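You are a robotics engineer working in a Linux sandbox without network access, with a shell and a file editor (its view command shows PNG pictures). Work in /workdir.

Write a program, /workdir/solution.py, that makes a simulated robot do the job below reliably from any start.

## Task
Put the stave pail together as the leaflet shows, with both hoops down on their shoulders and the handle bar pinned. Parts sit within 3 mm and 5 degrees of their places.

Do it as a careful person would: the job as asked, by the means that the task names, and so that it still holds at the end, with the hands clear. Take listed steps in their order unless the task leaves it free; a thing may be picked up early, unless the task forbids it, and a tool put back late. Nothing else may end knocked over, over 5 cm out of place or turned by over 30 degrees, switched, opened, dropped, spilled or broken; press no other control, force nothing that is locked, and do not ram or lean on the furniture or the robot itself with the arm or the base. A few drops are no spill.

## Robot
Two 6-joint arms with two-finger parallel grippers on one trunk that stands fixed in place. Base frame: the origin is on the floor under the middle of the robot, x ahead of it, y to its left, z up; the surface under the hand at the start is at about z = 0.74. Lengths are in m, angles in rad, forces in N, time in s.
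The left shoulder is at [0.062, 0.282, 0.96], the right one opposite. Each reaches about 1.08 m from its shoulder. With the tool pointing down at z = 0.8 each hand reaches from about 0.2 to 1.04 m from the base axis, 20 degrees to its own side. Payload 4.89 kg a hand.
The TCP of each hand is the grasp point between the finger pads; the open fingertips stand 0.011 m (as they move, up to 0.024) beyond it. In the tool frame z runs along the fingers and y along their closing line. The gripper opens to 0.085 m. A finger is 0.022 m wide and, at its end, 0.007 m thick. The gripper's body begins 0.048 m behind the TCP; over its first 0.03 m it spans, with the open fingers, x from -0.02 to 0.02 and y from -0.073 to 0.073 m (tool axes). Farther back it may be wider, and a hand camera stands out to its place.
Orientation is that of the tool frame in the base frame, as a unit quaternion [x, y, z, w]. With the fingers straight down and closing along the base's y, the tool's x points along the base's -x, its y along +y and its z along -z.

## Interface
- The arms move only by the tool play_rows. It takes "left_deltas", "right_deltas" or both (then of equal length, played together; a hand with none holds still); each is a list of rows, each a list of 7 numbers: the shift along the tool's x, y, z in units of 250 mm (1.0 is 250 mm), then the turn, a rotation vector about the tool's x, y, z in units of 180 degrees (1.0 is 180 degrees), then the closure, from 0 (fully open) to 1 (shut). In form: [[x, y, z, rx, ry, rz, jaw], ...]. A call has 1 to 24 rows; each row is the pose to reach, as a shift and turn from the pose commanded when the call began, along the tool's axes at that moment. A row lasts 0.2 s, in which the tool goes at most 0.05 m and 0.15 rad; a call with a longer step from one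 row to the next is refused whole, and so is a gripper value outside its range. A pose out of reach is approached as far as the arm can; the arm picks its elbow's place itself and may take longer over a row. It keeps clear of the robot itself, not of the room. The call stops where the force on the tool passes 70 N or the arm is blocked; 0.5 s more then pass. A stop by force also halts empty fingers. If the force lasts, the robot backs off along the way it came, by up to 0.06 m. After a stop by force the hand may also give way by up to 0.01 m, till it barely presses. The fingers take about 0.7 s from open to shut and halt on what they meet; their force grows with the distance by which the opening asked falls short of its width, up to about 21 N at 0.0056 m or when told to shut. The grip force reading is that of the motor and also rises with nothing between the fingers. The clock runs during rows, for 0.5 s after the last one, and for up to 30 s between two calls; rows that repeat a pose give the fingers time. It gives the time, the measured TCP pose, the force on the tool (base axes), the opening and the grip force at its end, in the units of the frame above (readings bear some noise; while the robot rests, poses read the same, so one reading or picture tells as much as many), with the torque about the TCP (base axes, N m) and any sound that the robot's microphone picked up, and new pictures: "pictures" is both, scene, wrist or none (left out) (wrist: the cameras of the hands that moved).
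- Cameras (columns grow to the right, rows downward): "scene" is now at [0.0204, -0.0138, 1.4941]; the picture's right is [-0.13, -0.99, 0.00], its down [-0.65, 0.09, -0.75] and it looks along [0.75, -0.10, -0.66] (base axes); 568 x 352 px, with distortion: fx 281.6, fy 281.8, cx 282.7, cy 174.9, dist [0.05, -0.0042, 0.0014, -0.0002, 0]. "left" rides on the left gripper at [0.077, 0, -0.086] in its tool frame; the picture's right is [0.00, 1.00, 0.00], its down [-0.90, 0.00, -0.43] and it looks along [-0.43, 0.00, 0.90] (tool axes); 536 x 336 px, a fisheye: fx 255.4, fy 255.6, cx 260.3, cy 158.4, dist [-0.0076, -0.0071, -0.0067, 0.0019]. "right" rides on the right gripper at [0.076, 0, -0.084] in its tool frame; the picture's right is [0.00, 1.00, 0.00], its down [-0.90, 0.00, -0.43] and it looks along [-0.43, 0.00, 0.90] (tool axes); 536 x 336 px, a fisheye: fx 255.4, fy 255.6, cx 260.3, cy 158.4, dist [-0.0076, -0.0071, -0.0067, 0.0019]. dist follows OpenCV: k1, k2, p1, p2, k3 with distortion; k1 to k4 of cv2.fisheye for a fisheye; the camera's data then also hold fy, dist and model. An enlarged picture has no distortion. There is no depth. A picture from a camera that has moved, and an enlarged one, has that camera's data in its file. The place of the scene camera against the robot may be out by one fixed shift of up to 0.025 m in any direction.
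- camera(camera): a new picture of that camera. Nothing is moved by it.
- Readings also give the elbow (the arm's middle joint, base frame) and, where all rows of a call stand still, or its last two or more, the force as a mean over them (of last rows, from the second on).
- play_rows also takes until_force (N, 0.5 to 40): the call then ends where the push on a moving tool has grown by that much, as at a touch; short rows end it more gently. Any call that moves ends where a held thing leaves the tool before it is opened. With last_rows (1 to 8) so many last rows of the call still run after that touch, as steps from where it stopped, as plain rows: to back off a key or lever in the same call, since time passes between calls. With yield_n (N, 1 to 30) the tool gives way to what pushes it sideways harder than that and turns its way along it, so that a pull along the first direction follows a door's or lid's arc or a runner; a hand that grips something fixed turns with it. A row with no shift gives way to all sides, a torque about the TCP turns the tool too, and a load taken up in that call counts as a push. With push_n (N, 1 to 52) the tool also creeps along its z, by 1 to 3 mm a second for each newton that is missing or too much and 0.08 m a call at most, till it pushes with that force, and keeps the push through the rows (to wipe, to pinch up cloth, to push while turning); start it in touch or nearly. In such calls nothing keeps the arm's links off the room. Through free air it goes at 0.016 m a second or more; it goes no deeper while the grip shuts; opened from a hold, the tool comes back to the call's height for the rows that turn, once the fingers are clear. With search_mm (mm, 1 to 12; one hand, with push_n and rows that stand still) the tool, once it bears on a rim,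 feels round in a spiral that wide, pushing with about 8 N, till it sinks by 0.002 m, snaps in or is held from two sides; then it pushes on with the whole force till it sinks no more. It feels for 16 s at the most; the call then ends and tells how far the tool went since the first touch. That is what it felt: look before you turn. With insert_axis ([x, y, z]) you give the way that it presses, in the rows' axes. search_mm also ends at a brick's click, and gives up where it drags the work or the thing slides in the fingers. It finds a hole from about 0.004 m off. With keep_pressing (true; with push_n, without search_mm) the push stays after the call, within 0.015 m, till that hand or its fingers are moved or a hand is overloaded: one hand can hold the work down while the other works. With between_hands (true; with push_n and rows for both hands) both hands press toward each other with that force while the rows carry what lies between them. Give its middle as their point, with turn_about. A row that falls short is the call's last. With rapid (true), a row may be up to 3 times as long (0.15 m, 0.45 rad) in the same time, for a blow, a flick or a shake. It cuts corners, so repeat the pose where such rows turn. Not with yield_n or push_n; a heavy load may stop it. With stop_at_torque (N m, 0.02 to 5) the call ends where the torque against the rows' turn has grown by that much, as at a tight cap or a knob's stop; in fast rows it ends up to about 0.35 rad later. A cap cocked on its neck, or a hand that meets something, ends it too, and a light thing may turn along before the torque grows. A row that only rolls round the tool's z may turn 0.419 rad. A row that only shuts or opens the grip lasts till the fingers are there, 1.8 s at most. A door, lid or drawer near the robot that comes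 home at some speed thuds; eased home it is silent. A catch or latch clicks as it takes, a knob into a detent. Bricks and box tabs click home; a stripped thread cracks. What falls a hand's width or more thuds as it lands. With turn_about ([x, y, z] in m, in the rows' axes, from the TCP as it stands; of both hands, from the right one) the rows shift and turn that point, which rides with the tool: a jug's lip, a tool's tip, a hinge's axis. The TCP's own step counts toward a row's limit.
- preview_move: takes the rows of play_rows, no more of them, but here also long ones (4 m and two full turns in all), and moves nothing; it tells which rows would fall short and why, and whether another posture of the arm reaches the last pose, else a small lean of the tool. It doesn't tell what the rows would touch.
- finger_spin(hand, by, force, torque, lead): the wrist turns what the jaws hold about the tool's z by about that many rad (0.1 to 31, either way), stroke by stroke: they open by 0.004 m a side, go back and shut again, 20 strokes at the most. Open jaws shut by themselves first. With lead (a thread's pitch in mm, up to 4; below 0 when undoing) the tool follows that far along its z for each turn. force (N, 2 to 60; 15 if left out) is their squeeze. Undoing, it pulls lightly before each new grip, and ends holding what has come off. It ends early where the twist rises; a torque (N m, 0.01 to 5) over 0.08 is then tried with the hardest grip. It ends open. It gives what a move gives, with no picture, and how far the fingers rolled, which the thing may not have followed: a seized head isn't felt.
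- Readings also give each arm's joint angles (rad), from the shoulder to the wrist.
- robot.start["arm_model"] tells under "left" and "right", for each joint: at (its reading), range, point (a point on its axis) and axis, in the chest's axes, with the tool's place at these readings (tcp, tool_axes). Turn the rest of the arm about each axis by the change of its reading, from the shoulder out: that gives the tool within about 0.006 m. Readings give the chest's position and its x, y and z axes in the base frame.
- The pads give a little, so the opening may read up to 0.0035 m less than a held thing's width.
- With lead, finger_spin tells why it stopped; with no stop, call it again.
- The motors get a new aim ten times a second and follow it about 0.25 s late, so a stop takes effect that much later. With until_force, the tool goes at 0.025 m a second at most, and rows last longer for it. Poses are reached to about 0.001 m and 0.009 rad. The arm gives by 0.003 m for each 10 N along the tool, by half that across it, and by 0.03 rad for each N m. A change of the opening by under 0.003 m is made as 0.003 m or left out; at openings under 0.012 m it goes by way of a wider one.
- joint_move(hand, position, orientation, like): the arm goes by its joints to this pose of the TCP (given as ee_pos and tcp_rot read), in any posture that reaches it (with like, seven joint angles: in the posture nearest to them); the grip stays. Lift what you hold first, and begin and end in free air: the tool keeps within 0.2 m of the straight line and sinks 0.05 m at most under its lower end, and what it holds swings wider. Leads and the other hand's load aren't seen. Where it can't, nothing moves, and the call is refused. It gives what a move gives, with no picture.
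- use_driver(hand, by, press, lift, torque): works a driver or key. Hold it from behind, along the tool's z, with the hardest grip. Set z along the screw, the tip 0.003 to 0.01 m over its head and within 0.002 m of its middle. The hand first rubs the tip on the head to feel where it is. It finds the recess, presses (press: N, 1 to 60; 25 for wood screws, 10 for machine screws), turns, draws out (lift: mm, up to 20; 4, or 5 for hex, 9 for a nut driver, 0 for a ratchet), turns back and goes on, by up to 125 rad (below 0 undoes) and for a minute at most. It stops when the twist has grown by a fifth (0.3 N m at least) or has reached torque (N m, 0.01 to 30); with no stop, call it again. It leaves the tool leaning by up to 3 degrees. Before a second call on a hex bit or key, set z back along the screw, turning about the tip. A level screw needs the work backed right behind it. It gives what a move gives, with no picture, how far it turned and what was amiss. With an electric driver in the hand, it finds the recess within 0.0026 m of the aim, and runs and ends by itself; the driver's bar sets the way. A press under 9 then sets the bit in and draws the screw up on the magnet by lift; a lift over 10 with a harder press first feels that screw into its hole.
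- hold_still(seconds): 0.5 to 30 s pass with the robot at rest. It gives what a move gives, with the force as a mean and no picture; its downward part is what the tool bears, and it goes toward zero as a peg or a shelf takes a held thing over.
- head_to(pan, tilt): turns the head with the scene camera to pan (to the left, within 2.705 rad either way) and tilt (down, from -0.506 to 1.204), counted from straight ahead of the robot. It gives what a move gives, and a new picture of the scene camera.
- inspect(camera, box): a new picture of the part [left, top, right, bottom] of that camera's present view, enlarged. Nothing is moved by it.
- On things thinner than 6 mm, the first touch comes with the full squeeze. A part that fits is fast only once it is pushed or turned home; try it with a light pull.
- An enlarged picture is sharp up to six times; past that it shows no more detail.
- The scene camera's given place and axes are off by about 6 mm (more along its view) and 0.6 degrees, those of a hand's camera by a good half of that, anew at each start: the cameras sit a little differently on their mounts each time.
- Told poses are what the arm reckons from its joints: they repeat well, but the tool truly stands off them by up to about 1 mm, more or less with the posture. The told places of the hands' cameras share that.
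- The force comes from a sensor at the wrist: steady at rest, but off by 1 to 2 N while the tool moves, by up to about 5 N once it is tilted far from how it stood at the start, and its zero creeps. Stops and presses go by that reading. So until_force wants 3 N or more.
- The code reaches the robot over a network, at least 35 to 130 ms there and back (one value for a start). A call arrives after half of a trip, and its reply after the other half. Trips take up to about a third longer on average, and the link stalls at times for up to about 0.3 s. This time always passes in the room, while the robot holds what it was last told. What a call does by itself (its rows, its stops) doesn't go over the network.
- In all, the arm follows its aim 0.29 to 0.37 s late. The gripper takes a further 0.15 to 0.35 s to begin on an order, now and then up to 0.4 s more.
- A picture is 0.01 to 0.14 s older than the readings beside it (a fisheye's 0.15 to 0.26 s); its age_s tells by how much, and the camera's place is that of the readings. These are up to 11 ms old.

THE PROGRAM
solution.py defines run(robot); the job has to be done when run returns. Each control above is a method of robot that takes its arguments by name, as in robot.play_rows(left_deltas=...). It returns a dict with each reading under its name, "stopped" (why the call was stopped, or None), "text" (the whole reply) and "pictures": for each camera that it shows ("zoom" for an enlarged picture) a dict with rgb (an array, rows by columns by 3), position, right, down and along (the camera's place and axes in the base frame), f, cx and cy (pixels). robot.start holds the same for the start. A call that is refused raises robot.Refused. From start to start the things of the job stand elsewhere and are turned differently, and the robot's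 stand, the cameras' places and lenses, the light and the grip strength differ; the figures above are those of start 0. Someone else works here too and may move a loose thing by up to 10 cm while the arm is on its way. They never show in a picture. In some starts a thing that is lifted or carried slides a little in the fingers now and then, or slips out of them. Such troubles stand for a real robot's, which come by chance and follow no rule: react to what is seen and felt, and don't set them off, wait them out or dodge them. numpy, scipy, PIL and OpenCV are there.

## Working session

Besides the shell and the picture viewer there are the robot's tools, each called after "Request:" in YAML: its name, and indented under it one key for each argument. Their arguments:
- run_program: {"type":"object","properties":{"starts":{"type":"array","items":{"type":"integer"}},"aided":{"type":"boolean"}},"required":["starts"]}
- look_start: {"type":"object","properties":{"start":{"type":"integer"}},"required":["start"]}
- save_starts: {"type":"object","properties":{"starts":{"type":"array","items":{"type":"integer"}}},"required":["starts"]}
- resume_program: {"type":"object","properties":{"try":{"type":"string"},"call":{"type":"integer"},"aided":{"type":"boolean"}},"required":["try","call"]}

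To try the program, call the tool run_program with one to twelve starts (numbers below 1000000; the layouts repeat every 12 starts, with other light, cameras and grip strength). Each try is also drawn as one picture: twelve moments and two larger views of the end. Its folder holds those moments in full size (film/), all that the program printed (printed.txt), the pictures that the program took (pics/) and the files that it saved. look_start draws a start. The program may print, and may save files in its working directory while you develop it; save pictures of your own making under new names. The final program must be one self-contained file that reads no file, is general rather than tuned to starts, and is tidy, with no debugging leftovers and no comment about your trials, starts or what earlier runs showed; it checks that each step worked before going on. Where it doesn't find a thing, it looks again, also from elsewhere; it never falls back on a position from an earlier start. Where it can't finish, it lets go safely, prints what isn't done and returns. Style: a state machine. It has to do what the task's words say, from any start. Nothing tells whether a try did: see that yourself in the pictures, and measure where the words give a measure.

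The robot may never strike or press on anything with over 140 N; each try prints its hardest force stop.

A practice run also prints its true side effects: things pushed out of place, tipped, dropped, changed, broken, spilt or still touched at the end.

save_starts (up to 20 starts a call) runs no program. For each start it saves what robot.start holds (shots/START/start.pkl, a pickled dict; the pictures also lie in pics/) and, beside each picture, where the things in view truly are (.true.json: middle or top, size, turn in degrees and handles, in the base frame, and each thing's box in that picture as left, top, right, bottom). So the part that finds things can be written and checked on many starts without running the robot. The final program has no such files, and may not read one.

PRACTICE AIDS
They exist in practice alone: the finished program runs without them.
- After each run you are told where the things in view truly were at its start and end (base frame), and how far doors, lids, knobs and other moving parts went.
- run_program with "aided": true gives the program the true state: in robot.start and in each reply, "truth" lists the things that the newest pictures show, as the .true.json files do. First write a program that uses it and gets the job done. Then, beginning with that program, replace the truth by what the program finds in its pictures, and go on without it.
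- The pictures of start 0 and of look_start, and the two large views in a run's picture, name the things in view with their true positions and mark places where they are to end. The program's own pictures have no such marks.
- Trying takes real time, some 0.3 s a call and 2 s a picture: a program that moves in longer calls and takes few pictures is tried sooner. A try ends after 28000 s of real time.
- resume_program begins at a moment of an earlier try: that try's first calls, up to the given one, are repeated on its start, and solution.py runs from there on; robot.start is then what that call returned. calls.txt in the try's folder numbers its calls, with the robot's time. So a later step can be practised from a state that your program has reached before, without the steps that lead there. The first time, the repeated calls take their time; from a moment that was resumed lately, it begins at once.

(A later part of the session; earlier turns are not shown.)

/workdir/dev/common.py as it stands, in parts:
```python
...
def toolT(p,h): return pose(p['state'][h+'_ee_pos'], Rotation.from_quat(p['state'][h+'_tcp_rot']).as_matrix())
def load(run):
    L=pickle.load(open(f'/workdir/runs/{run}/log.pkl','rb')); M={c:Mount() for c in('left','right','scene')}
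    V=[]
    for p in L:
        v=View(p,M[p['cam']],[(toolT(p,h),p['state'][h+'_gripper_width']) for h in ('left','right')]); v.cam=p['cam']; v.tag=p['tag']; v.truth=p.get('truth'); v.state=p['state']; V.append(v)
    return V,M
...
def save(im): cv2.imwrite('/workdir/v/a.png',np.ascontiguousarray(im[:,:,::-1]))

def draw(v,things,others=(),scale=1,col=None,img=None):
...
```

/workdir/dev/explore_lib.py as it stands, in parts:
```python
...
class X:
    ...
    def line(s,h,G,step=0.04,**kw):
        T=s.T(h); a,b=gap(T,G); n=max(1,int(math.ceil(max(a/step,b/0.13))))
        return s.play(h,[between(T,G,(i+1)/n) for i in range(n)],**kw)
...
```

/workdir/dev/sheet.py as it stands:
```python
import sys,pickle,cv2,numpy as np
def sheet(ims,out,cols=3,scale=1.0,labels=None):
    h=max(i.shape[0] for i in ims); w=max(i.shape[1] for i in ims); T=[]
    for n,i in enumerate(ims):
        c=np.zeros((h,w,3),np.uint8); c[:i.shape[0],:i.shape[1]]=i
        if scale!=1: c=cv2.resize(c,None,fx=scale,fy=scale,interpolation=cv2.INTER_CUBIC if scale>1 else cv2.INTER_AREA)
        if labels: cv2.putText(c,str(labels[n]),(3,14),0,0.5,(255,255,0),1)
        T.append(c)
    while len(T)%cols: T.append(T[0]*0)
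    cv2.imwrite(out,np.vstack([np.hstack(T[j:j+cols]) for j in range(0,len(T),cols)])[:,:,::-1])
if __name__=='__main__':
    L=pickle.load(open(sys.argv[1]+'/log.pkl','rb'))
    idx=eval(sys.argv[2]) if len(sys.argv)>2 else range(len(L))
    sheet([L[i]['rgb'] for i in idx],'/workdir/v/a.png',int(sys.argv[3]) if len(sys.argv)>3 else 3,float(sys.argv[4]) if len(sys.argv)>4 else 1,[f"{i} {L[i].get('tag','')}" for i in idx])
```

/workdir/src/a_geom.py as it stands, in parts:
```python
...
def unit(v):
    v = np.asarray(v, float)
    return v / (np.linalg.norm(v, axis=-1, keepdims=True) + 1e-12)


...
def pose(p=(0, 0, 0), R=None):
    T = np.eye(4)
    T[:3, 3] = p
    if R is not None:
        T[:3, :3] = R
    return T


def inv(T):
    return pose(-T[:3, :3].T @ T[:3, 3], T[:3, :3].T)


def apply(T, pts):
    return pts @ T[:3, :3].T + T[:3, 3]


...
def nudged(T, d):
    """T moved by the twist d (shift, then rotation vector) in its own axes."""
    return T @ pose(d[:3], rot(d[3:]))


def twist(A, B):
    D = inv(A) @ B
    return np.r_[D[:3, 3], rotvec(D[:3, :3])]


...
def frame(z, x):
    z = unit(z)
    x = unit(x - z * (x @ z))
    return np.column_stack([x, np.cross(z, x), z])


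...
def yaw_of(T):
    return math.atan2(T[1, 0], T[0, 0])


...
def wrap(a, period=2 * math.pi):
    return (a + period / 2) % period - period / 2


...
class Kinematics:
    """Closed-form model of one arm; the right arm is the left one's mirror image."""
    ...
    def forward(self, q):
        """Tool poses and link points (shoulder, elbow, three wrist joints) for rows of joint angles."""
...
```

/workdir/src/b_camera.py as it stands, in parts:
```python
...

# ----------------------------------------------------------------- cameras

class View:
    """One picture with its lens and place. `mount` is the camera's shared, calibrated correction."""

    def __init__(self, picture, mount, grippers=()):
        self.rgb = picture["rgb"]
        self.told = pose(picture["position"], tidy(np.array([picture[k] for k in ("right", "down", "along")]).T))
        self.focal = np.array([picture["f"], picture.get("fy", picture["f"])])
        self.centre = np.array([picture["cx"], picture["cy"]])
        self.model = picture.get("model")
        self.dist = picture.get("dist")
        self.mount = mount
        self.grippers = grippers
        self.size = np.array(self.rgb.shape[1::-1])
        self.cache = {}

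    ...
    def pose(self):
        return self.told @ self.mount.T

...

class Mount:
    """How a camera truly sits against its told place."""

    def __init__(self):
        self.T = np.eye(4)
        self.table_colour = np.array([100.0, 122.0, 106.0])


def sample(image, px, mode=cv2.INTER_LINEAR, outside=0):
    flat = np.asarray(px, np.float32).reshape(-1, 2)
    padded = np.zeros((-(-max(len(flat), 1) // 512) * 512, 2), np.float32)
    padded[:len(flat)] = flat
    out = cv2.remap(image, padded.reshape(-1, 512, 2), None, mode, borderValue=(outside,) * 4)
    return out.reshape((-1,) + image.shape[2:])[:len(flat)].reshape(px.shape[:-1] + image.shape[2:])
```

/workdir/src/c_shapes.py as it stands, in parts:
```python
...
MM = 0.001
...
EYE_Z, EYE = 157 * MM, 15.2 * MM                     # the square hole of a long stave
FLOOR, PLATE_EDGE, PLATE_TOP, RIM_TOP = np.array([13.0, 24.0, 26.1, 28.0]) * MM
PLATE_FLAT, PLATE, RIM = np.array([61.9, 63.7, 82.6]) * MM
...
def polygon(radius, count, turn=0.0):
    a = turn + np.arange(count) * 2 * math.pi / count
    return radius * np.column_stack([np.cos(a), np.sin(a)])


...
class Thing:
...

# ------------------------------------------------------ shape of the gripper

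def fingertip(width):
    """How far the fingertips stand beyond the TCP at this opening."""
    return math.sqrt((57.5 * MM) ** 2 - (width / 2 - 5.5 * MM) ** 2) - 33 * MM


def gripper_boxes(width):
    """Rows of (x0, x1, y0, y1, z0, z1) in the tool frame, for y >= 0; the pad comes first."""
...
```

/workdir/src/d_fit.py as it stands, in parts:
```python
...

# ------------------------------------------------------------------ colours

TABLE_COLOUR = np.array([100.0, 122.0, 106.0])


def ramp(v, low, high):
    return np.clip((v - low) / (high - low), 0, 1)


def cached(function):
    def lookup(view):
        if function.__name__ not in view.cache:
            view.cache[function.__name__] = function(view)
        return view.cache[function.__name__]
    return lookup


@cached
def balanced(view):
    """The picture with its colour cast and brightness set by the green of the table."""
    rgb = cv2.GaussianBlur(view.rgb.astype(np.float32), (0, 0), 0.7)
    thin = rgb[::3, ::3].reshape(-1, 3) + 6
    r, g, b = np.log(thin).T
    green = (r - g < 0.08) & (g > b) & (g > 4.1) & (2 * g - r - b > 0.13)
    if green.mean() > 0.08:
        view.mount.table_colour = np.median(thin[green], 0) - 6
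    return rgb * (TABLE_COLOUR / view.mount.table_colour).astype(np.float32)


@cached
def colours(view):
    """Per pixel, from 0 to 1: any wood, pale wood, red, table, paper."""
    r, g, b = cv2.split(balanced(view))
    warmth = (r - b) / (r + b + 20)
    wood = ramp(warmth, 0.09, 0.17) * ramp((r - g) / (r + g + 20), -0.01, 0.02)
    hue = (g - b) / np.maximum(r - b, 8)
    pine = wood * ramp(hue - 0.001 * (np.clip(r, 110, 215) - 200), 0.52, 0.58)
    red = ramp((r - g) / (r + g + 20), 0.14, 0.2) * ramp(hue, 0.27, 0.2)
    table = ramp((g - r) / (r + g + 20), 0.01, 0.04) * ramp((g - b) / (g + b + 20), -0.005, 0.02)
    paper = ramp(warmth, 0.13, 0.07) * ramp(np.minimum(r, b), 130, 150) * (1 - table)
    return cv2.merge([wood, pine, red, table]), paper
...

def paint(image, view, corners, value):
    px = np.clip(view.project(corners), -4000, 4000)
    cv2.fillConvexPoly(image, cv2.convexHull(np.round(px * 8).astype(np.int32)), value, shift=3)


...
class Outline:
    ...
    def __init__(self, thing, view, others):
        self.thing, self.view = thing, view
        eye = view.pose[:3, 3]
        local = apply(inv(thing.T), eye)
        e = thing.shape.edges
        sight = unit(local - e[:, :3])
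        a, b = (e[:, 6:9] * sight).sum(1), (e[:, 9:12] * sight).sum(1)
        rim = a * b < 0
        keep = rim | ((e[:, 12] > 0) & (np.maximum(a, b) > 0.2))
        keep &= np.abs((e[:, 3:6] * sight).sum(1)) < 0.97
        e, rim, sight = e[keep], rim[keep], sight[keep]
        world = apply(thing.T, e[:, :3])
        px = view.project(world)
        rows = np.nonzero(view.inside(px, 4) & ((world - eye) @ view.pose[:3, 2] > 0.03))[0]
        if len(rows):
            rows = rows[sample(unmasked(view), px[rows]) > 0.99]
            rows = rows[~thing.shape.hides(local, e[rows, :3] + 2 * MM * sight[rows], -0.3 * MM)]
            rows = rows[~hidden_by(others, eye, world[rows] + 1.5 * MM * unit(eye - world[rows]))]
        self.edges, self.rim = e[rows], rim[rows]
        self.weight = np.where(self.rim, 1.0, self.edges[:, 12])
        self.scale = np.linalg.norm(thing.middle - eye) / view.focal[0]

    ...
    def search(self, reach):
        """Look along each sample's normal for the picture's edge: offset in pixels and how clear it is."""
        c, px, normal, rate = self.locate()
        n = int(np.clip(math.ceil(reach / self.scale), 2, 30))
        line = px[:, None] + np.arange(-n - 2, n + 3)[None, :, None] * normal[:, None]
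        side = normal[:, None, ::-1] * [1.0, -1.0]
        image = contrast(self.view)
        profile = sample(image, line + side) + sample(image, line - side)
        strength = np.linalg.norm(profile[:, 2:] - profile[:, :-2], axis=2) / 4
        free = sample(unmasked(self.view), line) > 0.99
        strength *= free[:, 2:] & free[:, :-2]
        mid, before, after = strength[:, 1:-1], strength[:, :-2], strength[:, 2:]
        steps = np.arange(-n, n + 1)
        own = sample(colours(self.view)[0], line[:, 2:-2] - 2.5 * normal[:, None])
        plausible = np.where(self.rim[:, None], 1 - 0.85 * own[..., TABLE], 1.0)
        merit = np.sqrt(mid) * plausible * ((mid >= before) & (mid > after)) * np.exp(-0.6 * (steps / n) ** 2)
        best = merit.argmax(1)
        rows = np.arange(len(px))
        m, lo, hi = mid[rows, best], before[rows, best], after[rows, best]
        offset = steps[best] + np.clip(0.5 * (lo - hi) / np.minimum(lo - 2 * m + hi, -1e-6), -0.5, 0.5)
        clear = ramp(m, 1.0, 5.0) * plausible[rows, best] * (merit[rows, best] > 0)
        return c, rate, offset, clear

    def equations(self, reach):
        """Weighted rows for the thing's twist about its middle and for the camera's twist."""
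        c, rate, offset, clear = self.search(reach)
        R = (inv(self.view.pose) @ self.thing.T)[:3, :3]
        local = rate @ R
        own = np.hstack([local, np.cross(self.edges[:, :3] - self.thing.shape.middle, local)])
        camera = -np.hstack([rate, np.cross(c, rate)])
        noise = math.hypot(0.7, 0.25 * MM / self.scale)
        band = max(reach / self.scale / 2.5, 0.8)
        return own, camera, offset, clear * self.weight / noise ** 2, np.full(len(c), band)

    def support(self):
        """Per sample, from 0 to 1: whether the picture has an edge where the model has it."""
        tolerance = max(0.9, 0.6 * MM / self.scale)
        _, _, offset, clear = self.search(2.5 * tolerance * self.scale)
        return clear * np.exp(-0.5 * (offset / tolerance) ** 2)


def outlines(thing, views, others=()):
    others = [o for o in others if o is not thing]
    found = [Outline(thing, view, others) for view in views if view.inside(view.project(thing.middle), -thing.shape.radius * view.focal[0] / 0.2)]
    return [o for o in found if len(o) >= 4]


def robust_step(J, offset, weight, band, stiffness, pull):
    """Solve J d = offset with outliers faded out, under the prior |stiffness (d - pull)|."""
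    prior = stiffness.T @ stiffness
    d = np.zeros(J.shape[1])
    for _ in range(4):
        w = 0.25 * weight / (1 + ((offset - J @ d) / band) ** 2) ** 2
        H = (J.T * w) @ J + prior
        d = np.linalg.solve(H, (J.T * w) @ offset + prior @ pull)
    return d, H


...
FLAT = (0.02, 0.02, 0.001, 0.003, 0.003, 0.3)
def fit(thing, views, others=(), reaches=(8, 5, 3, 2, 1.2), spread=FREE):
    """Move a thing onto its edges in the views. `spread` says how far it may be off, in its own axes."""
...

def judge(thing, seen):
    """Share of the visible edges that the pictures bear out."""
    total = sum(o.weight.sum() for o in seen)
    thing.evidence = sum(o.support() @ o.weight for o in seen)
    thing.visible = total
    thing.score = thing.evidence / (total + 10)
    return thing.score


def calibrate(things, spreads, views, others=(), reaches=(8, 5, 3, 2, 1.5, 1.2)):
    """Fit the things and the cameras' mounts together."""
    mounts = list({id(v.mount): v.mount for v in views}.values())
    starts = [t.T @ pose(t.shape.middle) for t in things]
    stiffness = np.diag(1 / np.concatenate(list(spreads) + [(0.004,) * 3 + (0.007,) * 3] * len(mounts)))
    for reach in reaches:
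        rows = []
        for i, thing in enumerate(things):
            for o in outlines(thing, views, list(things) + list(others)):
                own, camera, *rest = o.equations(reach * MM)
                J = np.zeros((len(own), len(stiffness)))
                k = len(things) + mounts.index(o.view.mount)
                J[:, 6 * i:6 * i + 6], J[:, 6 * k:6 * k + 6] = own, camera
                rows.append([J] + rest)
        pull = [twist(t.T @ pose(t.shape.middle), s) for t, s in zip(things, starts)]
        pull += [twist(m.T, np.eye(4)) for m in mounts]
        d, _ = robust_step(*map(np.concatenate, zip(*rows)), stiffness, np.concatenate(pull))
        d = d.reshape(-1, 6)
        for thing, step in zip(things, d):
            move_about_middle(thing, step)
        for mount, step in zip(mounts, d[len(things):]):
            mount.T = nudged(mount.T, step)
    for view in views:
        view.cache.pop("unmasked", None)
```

Request:
run_program:
  starts: [10]
  aided: true

```text
start 10: the program ran to its end; ended at 71 s after 37 calls; force stops 0; side effects: none; picture: runs/009_start10/film.png
truly, at the start (base frame, m): pail bottom middle [0.689, 0.017, 0.754], turned -92.0 degrees; short stave middle [0.515, -0.171, 0.8], turned 173.0 degrees; short stave middle [0.846, -0.074, 0.8], turned 134.0 degrees; short stave middle [0.626, -0.144, 0.8], turned -139.0 degrees; long stave middle [0.891, -0.195, 0.755], turned -139.0 degrees; short stave middle [0.878, -0.003, 0.8], turned -44.0 degrees; short stave middle [0.831, -0.351, 0.8], turned -1.0 degrees; short stave middle [0.908, 0.351, 0.8], turned 24.0 degrees; short stave middle [0.858, 0.421, 0.8], turned 76.0 degrees; short stave middle [0.883, 0.294, 0.8], turned -20.0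 degrees; long stave middle [0.874, 0.073, 0.829], turned 54.0 degrees; short stave middle [0.875, 0.186, 0.8], turned -102.0 degrees; short stave middle [0.813, 0.122, 0.8], turned 8.0 degrees; wide hoop middle [0.579, 0.304, 0.752], turned -4.0 degrees; narrow hoop middle [0.578, -0.296, 0.747], turned 176.0 degrees; handle bar middle [0.527, 0.04, 0.747], turned -112.0 degrees
truly, at the end (base frame, m): pail bottom middle [0.689, 0.017, 0.754], turned -92.0 degrees; short stave middle [0.515, -0.171, 0.8], turned 173.0 degrees; short stave middle [0.846, -0.074, 0.8], turned 134.0 degrees; short stave middle [0.626, -0.144, 0.8], turned -139.0 degrees; long stave middle [0.891, -0.195, 0.755], turned -139.0 degrees; short stave middle [0.878, -0.003, 0.8], turned -44.0 degrees; short stave middle [0.831, -0.351, 0.8], turned -1.0 degrees; short stave middle [0.908, 0.351, 0.8], turned 24.0 degrees; short stave middle [0.858, 0.421, 0.8], turned 76.0 degrees; short stave middle [0.883, 0.294, 0.8], turned -20.0 degrees; long stave middle [0.644, 0.186, 0.748], turned -19.0 degrees; short stave middle [0.727, 0.078, 0.814], turned 149.0 degrees; short stave middle [0.753, 0.051, 0.814], turned 119.0 degrees; wide hoop middle [0.579, 0.304, 0.752], turned -4.0 degrees; narrow hoop middle [0.578, -0.296, 0.747], turned 176.0 degrees; handle bar middle [0.527, 0.04, 0.747], turned -112.0 degrees
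cost 2.212045679334598
not ok left [0.8718 0.0746 1.128 ] [[ 0.2498  1.0825  0.      1.0825  1.5708 -1.9491]]
grip 10.1 [0.871, 0.0738, 0.9146] [0.891, 0.454, -0.002, -0.001] F [-0.4, -1.0, 0.8] M [0.08, -0.11, 0.01] w 0.0101 22.8
STOPPED stopped in row 3 (left hand): the force on the tool changed by as much as was asked; the commanded pose now lies on the row's line, as far along as the tool got
seat 0 [ -0.3  -0.3 -12.9   1.9  -4.   -6.9] [-0.1, -0.7, 0.7] [0.06, -0.06, 0.03] 
    pail bottom [0.689, 0.017, 0.754] -92.0 0 [0.74, 0.768]
   want [0.6915 0.089  0.842 ]
cost 2.7276994386733935
grip 29.1 [0.8123, 0.1243, 0.8564] [-0.068, 0.998, 0.002, 0.001] F [0.0, -0.3, 0.2] M [0.01, 0.02, 0.02] w 0.0104 22.7
STOPPED stopped in row 14 (left hand): the force on the tool changed by as much as was asked; the commanded pose now lies on the row's line, as far along as the tool got
seat -2 [-0.3 -0.1 -1.3  1.7 -1.   2.9] [0.0, 0.0, 0.3] [0.02, -0.08, 0.02] 
    pail bottom [0.689, 0.017, 0.754] -92.0 0 [0.74, 0.768]
    short stave [0.752, 0.052, 0.814] 118.0 0 [0.754, 0.874]
   want [0.7526 0.0508 0.813 ]
cost 1.7373320511558101
not ok left [0.8785 0.1893 1.07  ] [[0.1164 1.1266 0.     1.1266 1.5708 1.478 ]]
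grip 53.3 [0.8782, 0.1895, 0.8564] [-0.629, 0.778, -0.002, 0.0] F [0.1, -0.8, -1.0] M [0.11, 0.05, 0.02] w 0.0104 22.9
STOPPED stopped in row 14 (left hand): the force on the tool changed by as much as was asked; the commanded pose now lies on the row's line, as far along as the tool got
seat -1 [-0.2  0.  -1.1 -1.7 -5.8 -7.4] [-0.9, -0.8, 0.3] [0.08, -0.15, 0.0] 
    pail bottom [0.689, 0.017, 0.754] -92.0 0 [0.74, 0.768]
    short stave [0.727, 0.078, 0.814] 149.0 0 [0.754, 0.874]
    short stave [0.753, 0.051, 0.814] 119.0 0 [0.754, 0.874]
   want [0.7272 0.0781 0.813 ]
real time 65.75806665420532
```

```bash
cd /workdir && cat runs/009_start10/text.txt | head -60; python3 dev/sheet.py runs/009_start10 "[0,1,2,3,4,5]" 3 1
```

```text
clock: 19.2
left_ee_pos: [0.6917, 0.0859, 0.9399]
left_tcp_rot: [0.014, 1.0, -0.001, 0.002]
left_force: [-0.1, -0.7, 0.7]
left_torque: [0.06, -0.06, 0.03]
left_gripper_width: 0.0104
left_gripper_force: 22.8
left_joint angles: [0.297, 0.579, 0.0, 1.34, 1.923, 1.569, 0.269]
left_elbow: [0.2799, 0.3448, 1.316]
right_ee_pos: [0.4998, -0.3496, 1.1002]
right_tcp_rot: [0.0, 1.0, 0.0, 0.0]
right_force: [-0.2, 0.6, -0.1]
right_torque: [-0.1, -0.02, 0.01]
right_gripper_width: 0.0851
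right_gripper_force: 0.0
right_joint angles: [-0.147, -0.155, 0.0, 1.822, 1.667, 1.571, -0.147]
right_elbow: [-0.0041, -0.4041, 1.38]
left joints allow a turn about the tool's z of: [3.316, -2.793]
chest position: [0.0001, 0.0001, 0.96]
chest axes: [[1.0, 0.0, 0.0], [0.0, 1.0, 0.0], [0.0, 0.0, 1.0]]
head pan, tilt: [-0.033, 0.806]
stopped in row 3 (left hand): the force on the tool changed by as much as was asked; the commanded pose now lies on the row's line, as far along as the tool got
clock: 20.6
left_ee_pos: [0.6918, 0.0859, 0.9399]
left_tcp_rot: [0.018, 1.0, -0.001, 0.001]
left_force: [-0.4, -0.8, 0.4]
left_mean force: [-0.11, -0.89, 0.09]
left_torque: [0.1, -0.05, 0.0]
left_gripper_width: 0.0241
left_gripper_force: 0.1
left_joint angles: [0.297, 0.579, 0.0, 1.339, 1.922, 1.569, 0.26]
left_elbow: [0.2812, 0.345, 1.316]
right_ee_pos: [0.4998, -0.3496, 1.1002]
right_tcp_rot: [0.0, 1.0, 0.0, 0.0]
right_force: [-0.1, 0.6, 0.2]
right_mean force: [-0.19, 0.47, -0.05]
right_torque: [-0.1, -0.01, 0.01]
right_gripper_width: 0.0851
right_gripper_force: 0.1
right_joint angles: [-0.147, -0.155, 0.0, 1.822, 1.667, 1.571, -0.147]
right_elbow: [-0.0041, -0.4041, 1.38]
left joints allow a turn about the tool's z of: [3.316, -2.793]
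chest position: [0.0001, 0.0001, 0.96]
chest axes: [[1.0, 0.0, 0.0], [0.0, 1.0, 0.0], [0.0, 0.0, 1.0]]
head pan, tilt: [-0.033, 0.806]
clock: 42.6
left_ee_pos: [0.7501, 0.0498, 0.8703]
left_tcp_rot: [0.856, -0.516, 0.0, -0.001]
left_force: [0.0, 0.0, 0.3]
left_torque: [0.02, -0.08, 0.02]
left_gripper_width: 0.0104
left_gripper_force: 23.1
left_joint angles: [0.321, 0.805, 0.0, 1.14, 1.944, 1.573, 2.375]
left_elbow: [0.3481, 0.3169, 1.255]
right_ee_pos: [0.4999, -0.3496, 1.1002]
right_tcp_rot: [0.0, 1.0, 0.0, 0.0]
right_force: [-0.5, 0.7, -0.1]
right_torque: [-0.1, -0.06, 0.02]
right_gripper_width: 0.0851
right_gripper_force: 0.1
```

View /workdir/v/a.png

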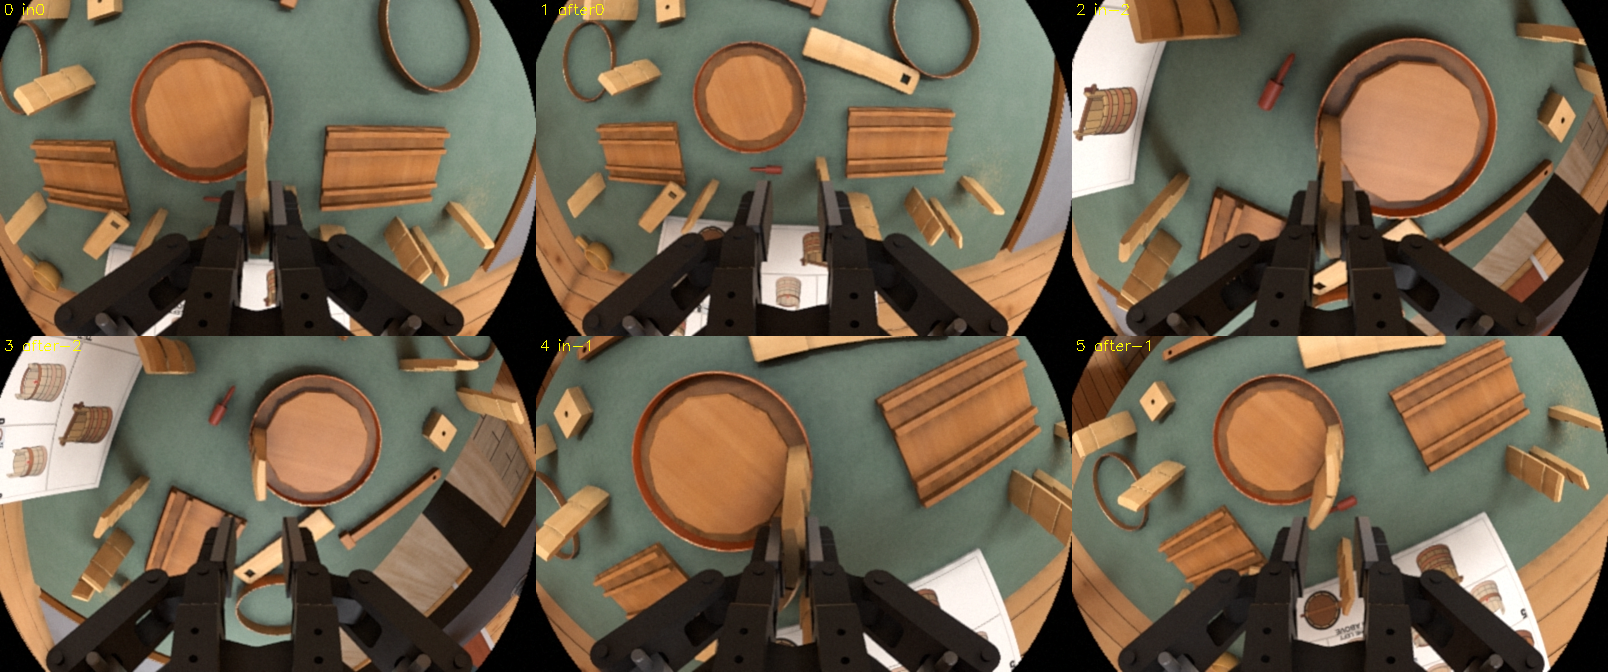

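```bash
cd /workdir && sed -i 's/np.array(\[13.0, 24.0, 26.1, 28.0\])/np.array([14.0, 24.0, 26.1, 28.0])/' src/c_shapes.py && cat dev/t2.py | head -24 && cat > dev/t3.py <<'E'
from common import *
V,M=load('009_start10')
c=pickle.load(open('cal007c.pkl','rb')); print(type(c),[type(x) for x in c])
E
cd dev && python3 t3.py
```

```text
from common import *
import c_shapes as cs
V,M=load('007_start10'); T=truth(10)
K,MT=pickle.load(open('cal007b.pkl','rb'))
for c in M: M[c].T=MT[c]
th=[Thing(k,T_) for k,T_ in K]
Z=[v for v in V if 'full' not in v.tag]
for t in th:
    if t.kind in('short','long'):
        a=fit(t,Z,th,spread=FLAT); f=t.at(t.T@pose([0,0.016,0],rot(EZ*math.pi))); b=fit(f,Z,[o for o in th if o is not t],spread=FLAT)
        print(round(a,2),round(b,2),end=' | ')
        if b>a: t.T=f.T
print()
def setp(name,val):
    if '[' in name:
        exec(f'cs.{name}={val}')
    else: setattr(cs,name,val)
def getp(name): return eval('cs.'+name)
def tune(things,build,names,views,rounds=(2,1,0.5,0.25,0.12),spread=(0.02,0.02,0.0001,0.001,0.001,0.3)):
    def ev():
        sh=build(); e=0;n=0
        for t in things:
            t.shape=sh[t.kind]; T0=t.T.copy(); 
            fit(t,views,th,reaches=(1.5,1.0),spread=spread)
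<class 'tuple'> [<class 'list'>, <class 'dict'>]
```

```bash
cd /workdir/dev && cat > t3.py <<'E'
from common import *
V,M=load('009_start10')
K,MT=pickle.load(open('cal007c.pkl','rb'))
for c in M: M[c].T=MT[c]
th=[Thing(k,T_) for k,T_ in K]
B=[t for t in th if t.kind=='bottom'][0]
print(B.T[:3,3],math.degrees(yaw_of(B.T)))
B.T=pose(B.T[:3,3],rot(EZ*wrap(yaw_of(B.T),FACET)))
ims=[]
for i,k,kind in ((0,0,'long'),(2,-2,'short'),(4,-1,'short')):
    v=V[i]; seat=B.T@pose(R=rot(EZ*k*FACET))@pose([0,APOTHEM,FLOOR])
    tool=v.grippers[0][0]; top=STAVE_LENGTH[kind]
    c=[tool@inv(pose([0.004*(k==-1),5.25*MM,top-4*MM],rot(EZ*f)@DOWN)) for f in (0,math.pi)]
    s=Thing(kind,min(c,key=lambda T:gap(T,seat)[1]))
    print('nominal',(twist(seat,s.T)*1000).round(1))
    print(fit(s,[v],[B],spread=(0.002,0.002,0.002,0.03,0.03,0.02),reaches=(4,3,2,1.5,1)),(twist(seat,s.T)*1000).round(1))
    b=B.at(B.T.copy()); print(' bottom',fit(b,[v],[s],spread=FLAT),(twist(B.T,b.T)*1000).round(1))
    ims.append(draw(v,[s,b],scale=3)[60:760,380:1200])
save(np.hstack(ims[:2]))
E
python3 t3.py
```

```text
[0.6899 0.0177 0.7398] -91.6766503480081
nominal [ 0.5 -1.4 12.1 -1.9 -4.   1.3]
0.6460316911208106 [ -2.8  -5.3  12.2 -25.8  10.8   9.4]
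 bottom 0.7877062246278982 [ -0.4  -1.    0.2  -0.1   0.1 -11. ]
nominal [ 0.1 -0.8  0.5  1.7  1.  -8.5]
0.46029879555929815 [  1.4  -2.7   0.3 -16.2   0.   -9.1]
 bottom 0.6564238922990461 [-0.8  0.1  0.9  0.2  0.3 -3.6]
nominal [ 0.9 -0.9  0.3  1.6 -5.8  1.8]
0.6347431843425156 [ 0.5 -1.2  0.7  0.6  1.1  7.7]
 bottom 0.7413773309684786 [-0.9 -1.3  0.1 -0.1 -0.2 -2.4]
```

View /workdir/v/a.png

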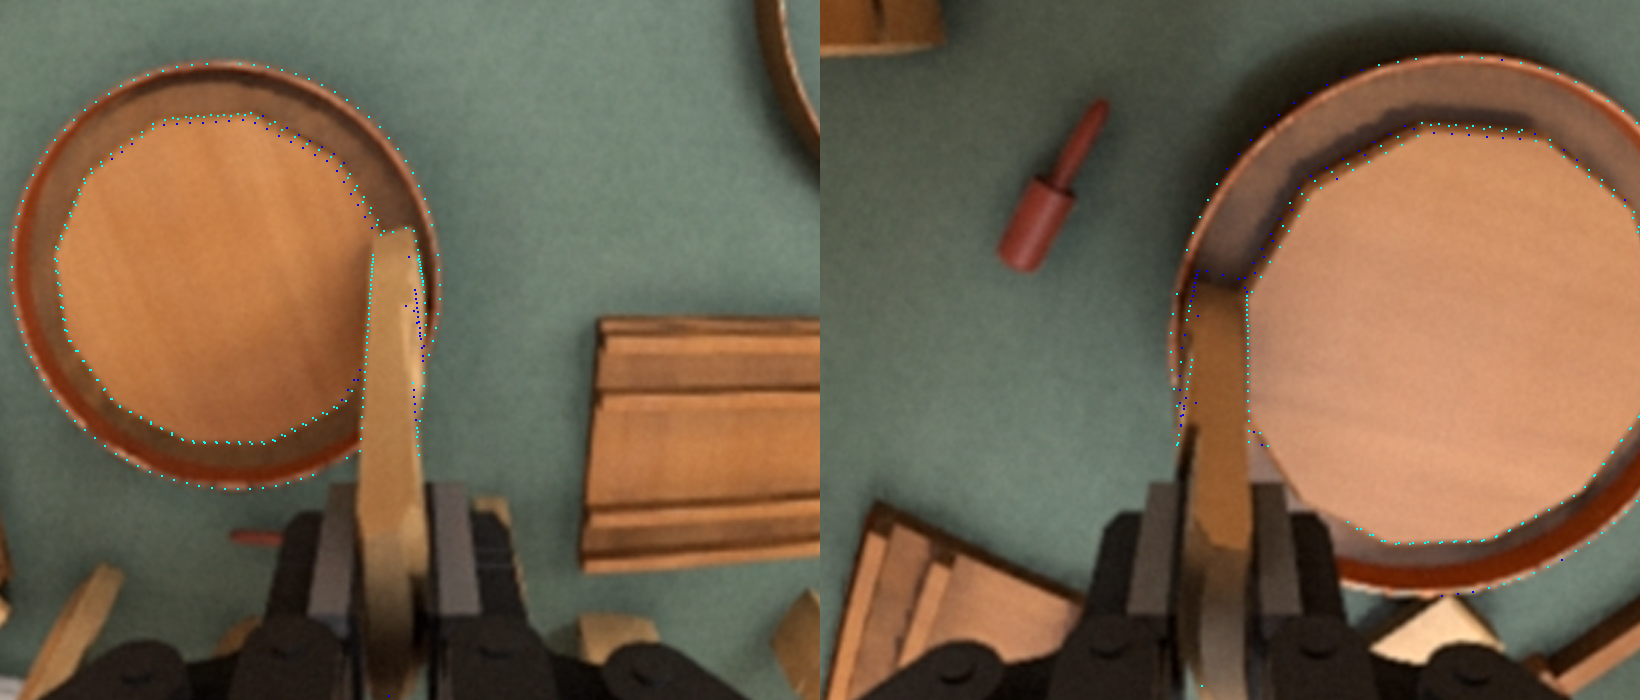

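```bash
cd /workdir
python3 - <<'E'
import pickle,numpy as np
s=pickle.load(open('shots/0/start.pkl','rb'))
print(np.array(s['arm_model']['left']['range']), np.array(s['arm_model']['right']['range']))
print({k:(v if k!='rgb' else v.shape) for k,v in s['pictures']['scene'].items()})
E
head -c 1200 runs/009_start10/calls.txt; nproc; free -m
```

```text
[[-2.96706  2.96706]
 [-1.65806  1.95477]
 [ 0.       0.     ]
 [ 0.03491  2.86234]
 [-1.15192  4.76475]
 [-2.96706  2.96706]
 [-3.05433  3.05433]] [[-2.96706  2.96706]
 [-1.65806  1.95477]
 [ 0.       0.     ]
 [ 0.03491  2.86234]
 [-1.15192  4.76475]
 [-2.96706  2.96706]
 [-3.05433  3.05433]]
{'position': array([ 0.0204, -0.0138,  1.4941]), 'right': array([-0.1288, -0.9917,  0.    ]), 'down': array([-0.654 ,  0.085 , -0.7517]), 'along': array([ 0.7454, -0.0968, -0.6595]), 'f': 281.6, 'cx': 282.7, 'cy': 174.9, 'fy': 281.8, 'dist': array([ 0.05  , -0.0042,  0.0014, -0.0002,  0.    ]), 'model': 'radial', 'age_s': 0.028, 'rgb': (352, 568, 3)}
1 2.1 s play_rows
2 6.5 s play_rows
3 8.4 s play_rows
4 10.1 s play_rows
5 11.4 s play_rows
6 15.8 s play_rows
7 17.7 s play_rows
8 19.2 s play_rows
9 19.3 s camera
10 20.6 s play_rows
11 22.1 s play_rows
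12 22.2 s camera
13 23.8 s play_rows
14 25.5 s play_rows
15 27.6 s play_rows
16 29.1 s play_rows
17 31.3 s play_rows
18 35.2 s play_rows
19 36.5 s play_rows
20 42.6 s play_rows
21 42.7 s camera
22 44.2 s play_rows
23 45.7 s play_rows
24 45.8 s camera
25 47.4 s play_rows
26 49.5 s play_rows
27 51.6 s play_rows
28 53.3 s play_rows
29 55.2 s play_rows
30 59.2 s play_rows
31 60.5 s play_rows
32 66.6 s play_rows
33 66.7 s camera
34 68.2 s play_rows
35 69.7 s play_rows
36 69.8 s camera
37 71.3 s play_rows
2
               total        used        free      shared  buff/cache   available
Mem:            3984         342        3629          13         232        3642
Swap:              0           0           0
```

```bash
cd /workdir && python3 - <<'E'
s=open('src/b_camera.py').read()
s=s.replace('''    """One picture with its lens and place. `mount` is the camera's shared, calibrated correction."""

    def __init__(self, picture, mount, grippers=()):''','''    """One picture with its lens and place, and the robot's own parts that may show in it."""

    def __init__(self, picture, mount, hands=(), balls=()):''')
s=s.replace('''        self.mount = mount
        self.grippers = grippers
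''','''        self.mount = mount
        self.jitter = Correction(0.0007, 0.001)
        self.hands, self.balls = hands, balls
''')
s=s.replace("return self.told @ self.mount.T","return self.told @ self.mount.T @ self.jitter.T")
s=s.replace('''class Mount:
    """How a camera truly sits against its told place."""

    def __init__(self):
        self.T = np.eye(4)
        self.table_colour = np.array([100.0, 122.0, 106.0])
''','''class Correction:
    """A small unknown error in a camera's told place, and how large it is likely to be."""

    def __init__(self, shift, turn):
        self.T = np.eye(4)
        self.spread = (shift,) * 3 + (turn,) * 3


class Mount(Correction):
    """What all pictures of one camera share."""

    def __init__(self, shift, turn):
        super().__init__(shift, turn)
        self.table_colour = TABLE_COLOUR
''')
s=s.replace('''# ----------------------------------------------------------------- cameras
''','''# ----------------------------------------------------------------- cameras

TABLE_COLOUR = np.array([100.0, 122.0, 106.0])

''')
open('src/b_camera.py','w').write(s)

s=open('src/c_shapes.py').read()
s=s.replace("# ------------------------------------------------------ shape of the gripper","# -------------------------------------------------------- shape of the robot\n\nOPEN = 85 * MM\n")
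s=s.replace("(width / 2 - 5.5 * MM) ** 2)","(min(width, OPEN) / 2 - 5.5 * MM) ** 2)")
s+='''

def gripper_corners(width, grow=0.0):
    """The corners of the gripper's boxes, both halves."""
    boxes = gripper_boxes(width) + grow * np.array([-1, 1] * 3)
    half = np.stack([boxes[:, [x, y, z]] for x in (0, 1) for y in (2, 3) for z in (4, 5)], 1)
    return np.vstack([half, half * [1, -1, 1]])


UPPER_ARM, FOREARM, WRIST = slice(0, 6), slice(6, 15), slice(15, 20)
BALL_RADII = np.array([0.065] * 6 + [0.068] * 2 + [0.048] * 7 + [0.058] * 5)


def arm_balls(links):
    """Centres of the balls that cover an arm, for rows of link points."""
    shoulder, elbow, first, second, third = np.moveaxis(links, -2, 0)
    inward = second - first
    row = lambda a, b, ts: [a + t * (b - a) for t in ts]
    return np.stack(row(shoulder + inward, elbow + inward, np.linspace(0, 1, 6)) + [elbow + inward / 2]
                    + row(elbow, first, np.arange(8) / 8) + row(first, second, (0, 0.5))
                    + row(second, third, (0, 0.5, 1)), -2)
'''
open('src/c_shapes.py','w').write(s)

s=open('src/d_fit.py').read()
a=s.index("# ------------------------------------------------------------------ colours")
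b=s.index("def paint(")
s=s[:a]+'''# ------------------------------------------------------------------ colours

WOOD, PINE, RED, TABLE = range(4)


def ramp(v, low, high):
    return np.clip((v - low) / (high - low), 0, 1)


def cached(function):
    def lookup(view):
        if function.__name__ not in view.cache:
            view.cache[function.__name__] = function(view)
        return view.cache[function.__name__]
    return lookup


def balanced(view):
    """The picture's red, green and blue with colour cast and brightness set by the green of the table."""
    rgb = cv2.GaussianBlur(view.rgb.astype(np.float32), (0, 0), 0.7)
    if "gain" not in view.cache:
        thin = rgb[::3, ::3].reshape(-1, 3) + 6
        r, g, b = np.log(thin).T
        green = (r - g < 0.08) & (g > b) & (g > 4.1) & (2 * g - r - b > 0.13)
        if green.mean() > 0.08:
            view.mount.table_colour = np.median(thin[green], 0) - 6
        view.cache["gain"] = (TABLE_COLOUR / view.mount.table_colour).astype(np.float32)
    return cv2.split(rgb * view.cache["gain"])


@cached
def colours(view):
    """Per pixel, from 0 to 255: any wood, pale wood, red, table."""
    r, g, b = balanced(view)
    wood = ramp((r - b) / (r + b + 20), 0.09, 0.17) * ramp((r - g) / (r + g + 20), -0.01, 0.02)
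    hue = (g - b) / np.maximum(r - b, 8)
    pine = wood * ramp(hue - 0.001 * (np.clip(r, 110, 215) - 200), 0.52, 0.58)
    red = ramp((r - g) / (r + g + 20), 0.14, 0.2) * ramp(hue, 0.27, 0.2)
    table = ramp((g - r) / (r + g + 20), 0.01, 0.04) * ramp((g - b) / (g + b + 20), -0.005, 0.02)
    return (255 * cv2.merge([wood, pine, red, table])).astype(np.uint8)


@cached
def contrast(view):
    """Channels, in sixteenths, in which a part's edge stands out and a shadow's edge hardly does."""
    r, g, b = balanced(view)
    return (16 * cv2.merge([0.13 * (r + g + b), r - g, 0.8 * (g - b)])).astype(np.int16)


@cached
def unmasked(view):
    """255 where the camera sees past the robot itself and inside its image circle."""
    mask = np.full(view.rgb.shape[:2], 255, np.uint8)
    if view.model == "fisheye":
        lit = (cv2.blur(view.rgb, (3, 3)).max(2) > 14).astype(np.uint8)
        v, u = np.indices(mask.shape)
        rim = np.hypot(u - view.centre[0], v - view.centre[1]) > 0.9 * view.focal[0]
        mask[rim & (cv2.erode(lit, np.ones((7, 7))) == 0)] = 0
    eye, along = view.pose[:3, 3], view.pose[:3, 2]
    solids = [apply(tool, corners) for tool, width in view.hands for corners in gripper_corners(width, 0.7 * MM)]
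    for centre, radius in view.balls:
        solids.append(centre + polygon(radius, 12) @ frame(centre - eye, view.pose[:3, 0])[:, :2].T)
    for corners in solids:
        if (unit(corners - eye) @ along).min() > 0.15:
            paint(mask, view, corners, 0)
    return mask


'''+s[b:]
s=s.replace("sample(unmasked(view), px[rows]) > 0.99","sample(unmasked(view), px[rows]) > 250")
s=s.replace('''        profile = sample(image, line + side) + sample(image, line - side)
''','''        profile = (sample(image, line + side) + sample(image, line - side)).astype(np.float32) / 16
''')
s=s.replace("free = sample(unmasked(self.view), line) > 0.99","free = sample(unmasked(self.view), line) > 250")
s=s.replace("own = sample(colours(self.view)[0], line[:, 2:-2] - 2.5 * normal[:, None])","own = sample(colours(self.view), line[:, 2:-2] - 2.5 * normal[:, None]) / 255")
a=s.index("    def equations(self, reach):"); b=s.index("    def support(self):")
s=s[:a]+'''    def equations(self, reach, pivot):
        """Weighted rows for the thing's twist about the pivot and for the camera's twist."""
        c, rate, offset, clear = self.search(reach)
        local = rate @ (inv(self.view.pose) @ self.thing.T @ pivot)[:3, :3]
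        J = np.hstack([local, np.cross(apply(inv(pivot), self.edges[:, :3]), local), -rate, -np.cross(c, rate)])
        noise = math.hypot(0.7, 0.25 * MM / self.scale)
        return J, offset, 0.25 * clear * self.weight / noise ** 2, max(reach / self.scale / 2.5, 0.8)

'''+s[b:]
a=s.index("def robust_step(")
s=s[:a]+'''def judge(thing, seen):
    """Share of the visible edges that the pictures bear out."""
    thing.visible = sum(o.weight.sum() for o in seen)
    thing.score = sum(o.support() @ o.weight for o in seen) / (thing.visible + 10)
    return thing.score


FREE = (0.02, 0.02, 0.02, 0.3, 0.3, 0.3)
FLAT = (0.02, 0.02, 0.001, 0.003, 0.003, 0.3)
COARSE, FINE = (8, 5, 3, 2, 1.2), (3, 2, 1.2, 1.0)


class Unknown:
    """A thing's pose as an unknown: how far it may be off, about a pivot (by default its middle, in base axes)."""

    def __init__(self, thing, spread=FREE, pivot=None):
        self.thing, self.spread = thing, spread
        self.start = pose(thing.middle) if pivot is None else pivot
        self.pivot = inv(thing.T) @ self.start

    def pull(self):
        return twist(self.thing.T @ self.pivot, self.start)

    def move(self, d):
        self.thing.T = nudged(self.thing.T @ self.pivot, d) @ inv(self.pivot)


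def adjust(unknowns, views, others=(), reaches=COARSE, camera=None):
    """Move things onto their edges in the views. `camera` names a correction of the views to find with them."""
    things = [u.thing for u in unknowns]
    fixes = list(dict.fromkeys(getattr(v, camera) for v in views)) if camera else []
    spreads = [item.spread for item in list(unknowns) + fixes] + [(1e-9,) * 6]
    prior = 1 / np.concatenate(spreads) ** 2
    seen = []
    for k, reach in enumerate(reaches):
        if k % 2 == 0:
            seen = [outlines(t, views, things + list(others)) for t in things]
        blocks = []
        for i, unknown in enumerate(unknowns):
            for o in seen[i]:
                j = len(unknowns) + (fixes.index(getattr(o.view, camera)) if camera else 0)
                blocks.append((np.r_[6 * i:6 * i + 6, 6 * j:6 * j + 6],) + o.equations(reach * MM, unknown.pivot))
        pull = np.concatenate([u.pull() for u in unknowns] + [twist(f.T, np.eye(4)) for f in fixes] + [np.zeros(6)])
        d = robust_step(blocks, prior, pull).reshape(-1, 6)
        for unknown, step in zip(unknowns, d):
            unknown.move(step)
        for fix, step in zip(fixes, d[len(unknowns):]):
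            fix.T = nudged(fix.T, step)
    return [judge(t, s) for t, s in zip(things, seen)]


def robust_step(blocks, prior, pull):
    """One least-squares step in which outlying edges fade out."""
    d = np.zeros(len(prior))
    for _ in range(4):
        H, g = np.diag(prior), prior * pull
        for columns, J, offset, weight, band in blocks:
            weighted = J.T * (weight / (1 + ((offset - J @ d[columns]) / band) ** 2) ** 2)
            H[np.ix_(columns, columns)] += weighted @ J
            g[columns] += weighted @ offset
        d = np.linalg.solve(H, g)
    return d


def fit(thing, views, others=(), reaches=COARSE, spread=FREE, pivot=None):
    return adjust([Unknown(thing, spread, pivot)], views, others, reaches)[0]
'''
open('src/d_fit.py','w').write(s)

s=open('dev/common.py').read()
s=s.replace("M={c:Mount() for c in('left','right','scene')}","M={'left':Mount(0.004,0.007),'right':Mount(0.004,0.007),'scene':Mount(0.02,0.012)}")
s=s.replace("for h in ('left','right')]); v.cam","for h in ('left','right')],balls(p)); v.cam")
s=s.replace("def load(run):",'''_s=pickle.load(open('/workdir/shots/0/start.pkl','rb'))
KIN={h:Kinematics(_s['arm_model'][h],pose([0,0,0.96])) for h in('left','right')}
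def balls(p): return [b for h in KIN for b in zip(arm_balls(KIN[h].forward(np.array(p['state'][h+'_joint angles'])[Kinematics.JOINTS])[1])[0],BALL_RADII)]
def load(run):''')
open('dev/common.py','w').write(s)
E
cd dev && cat > t3.py <<'E'
from common import *
V,M=load('006_start10')
ims=[]
for v in (V[-1],V[3],V[20]):
    im=v.rgb.copy(); m=unmasked(v)==0; im[m]=im[m]*0.6+np.array([100,0,100]); ims.append(im)
sheet(ims,'/workdir/v/a.png',3)
E
python3 t3.py
```

```text
(no output)
```

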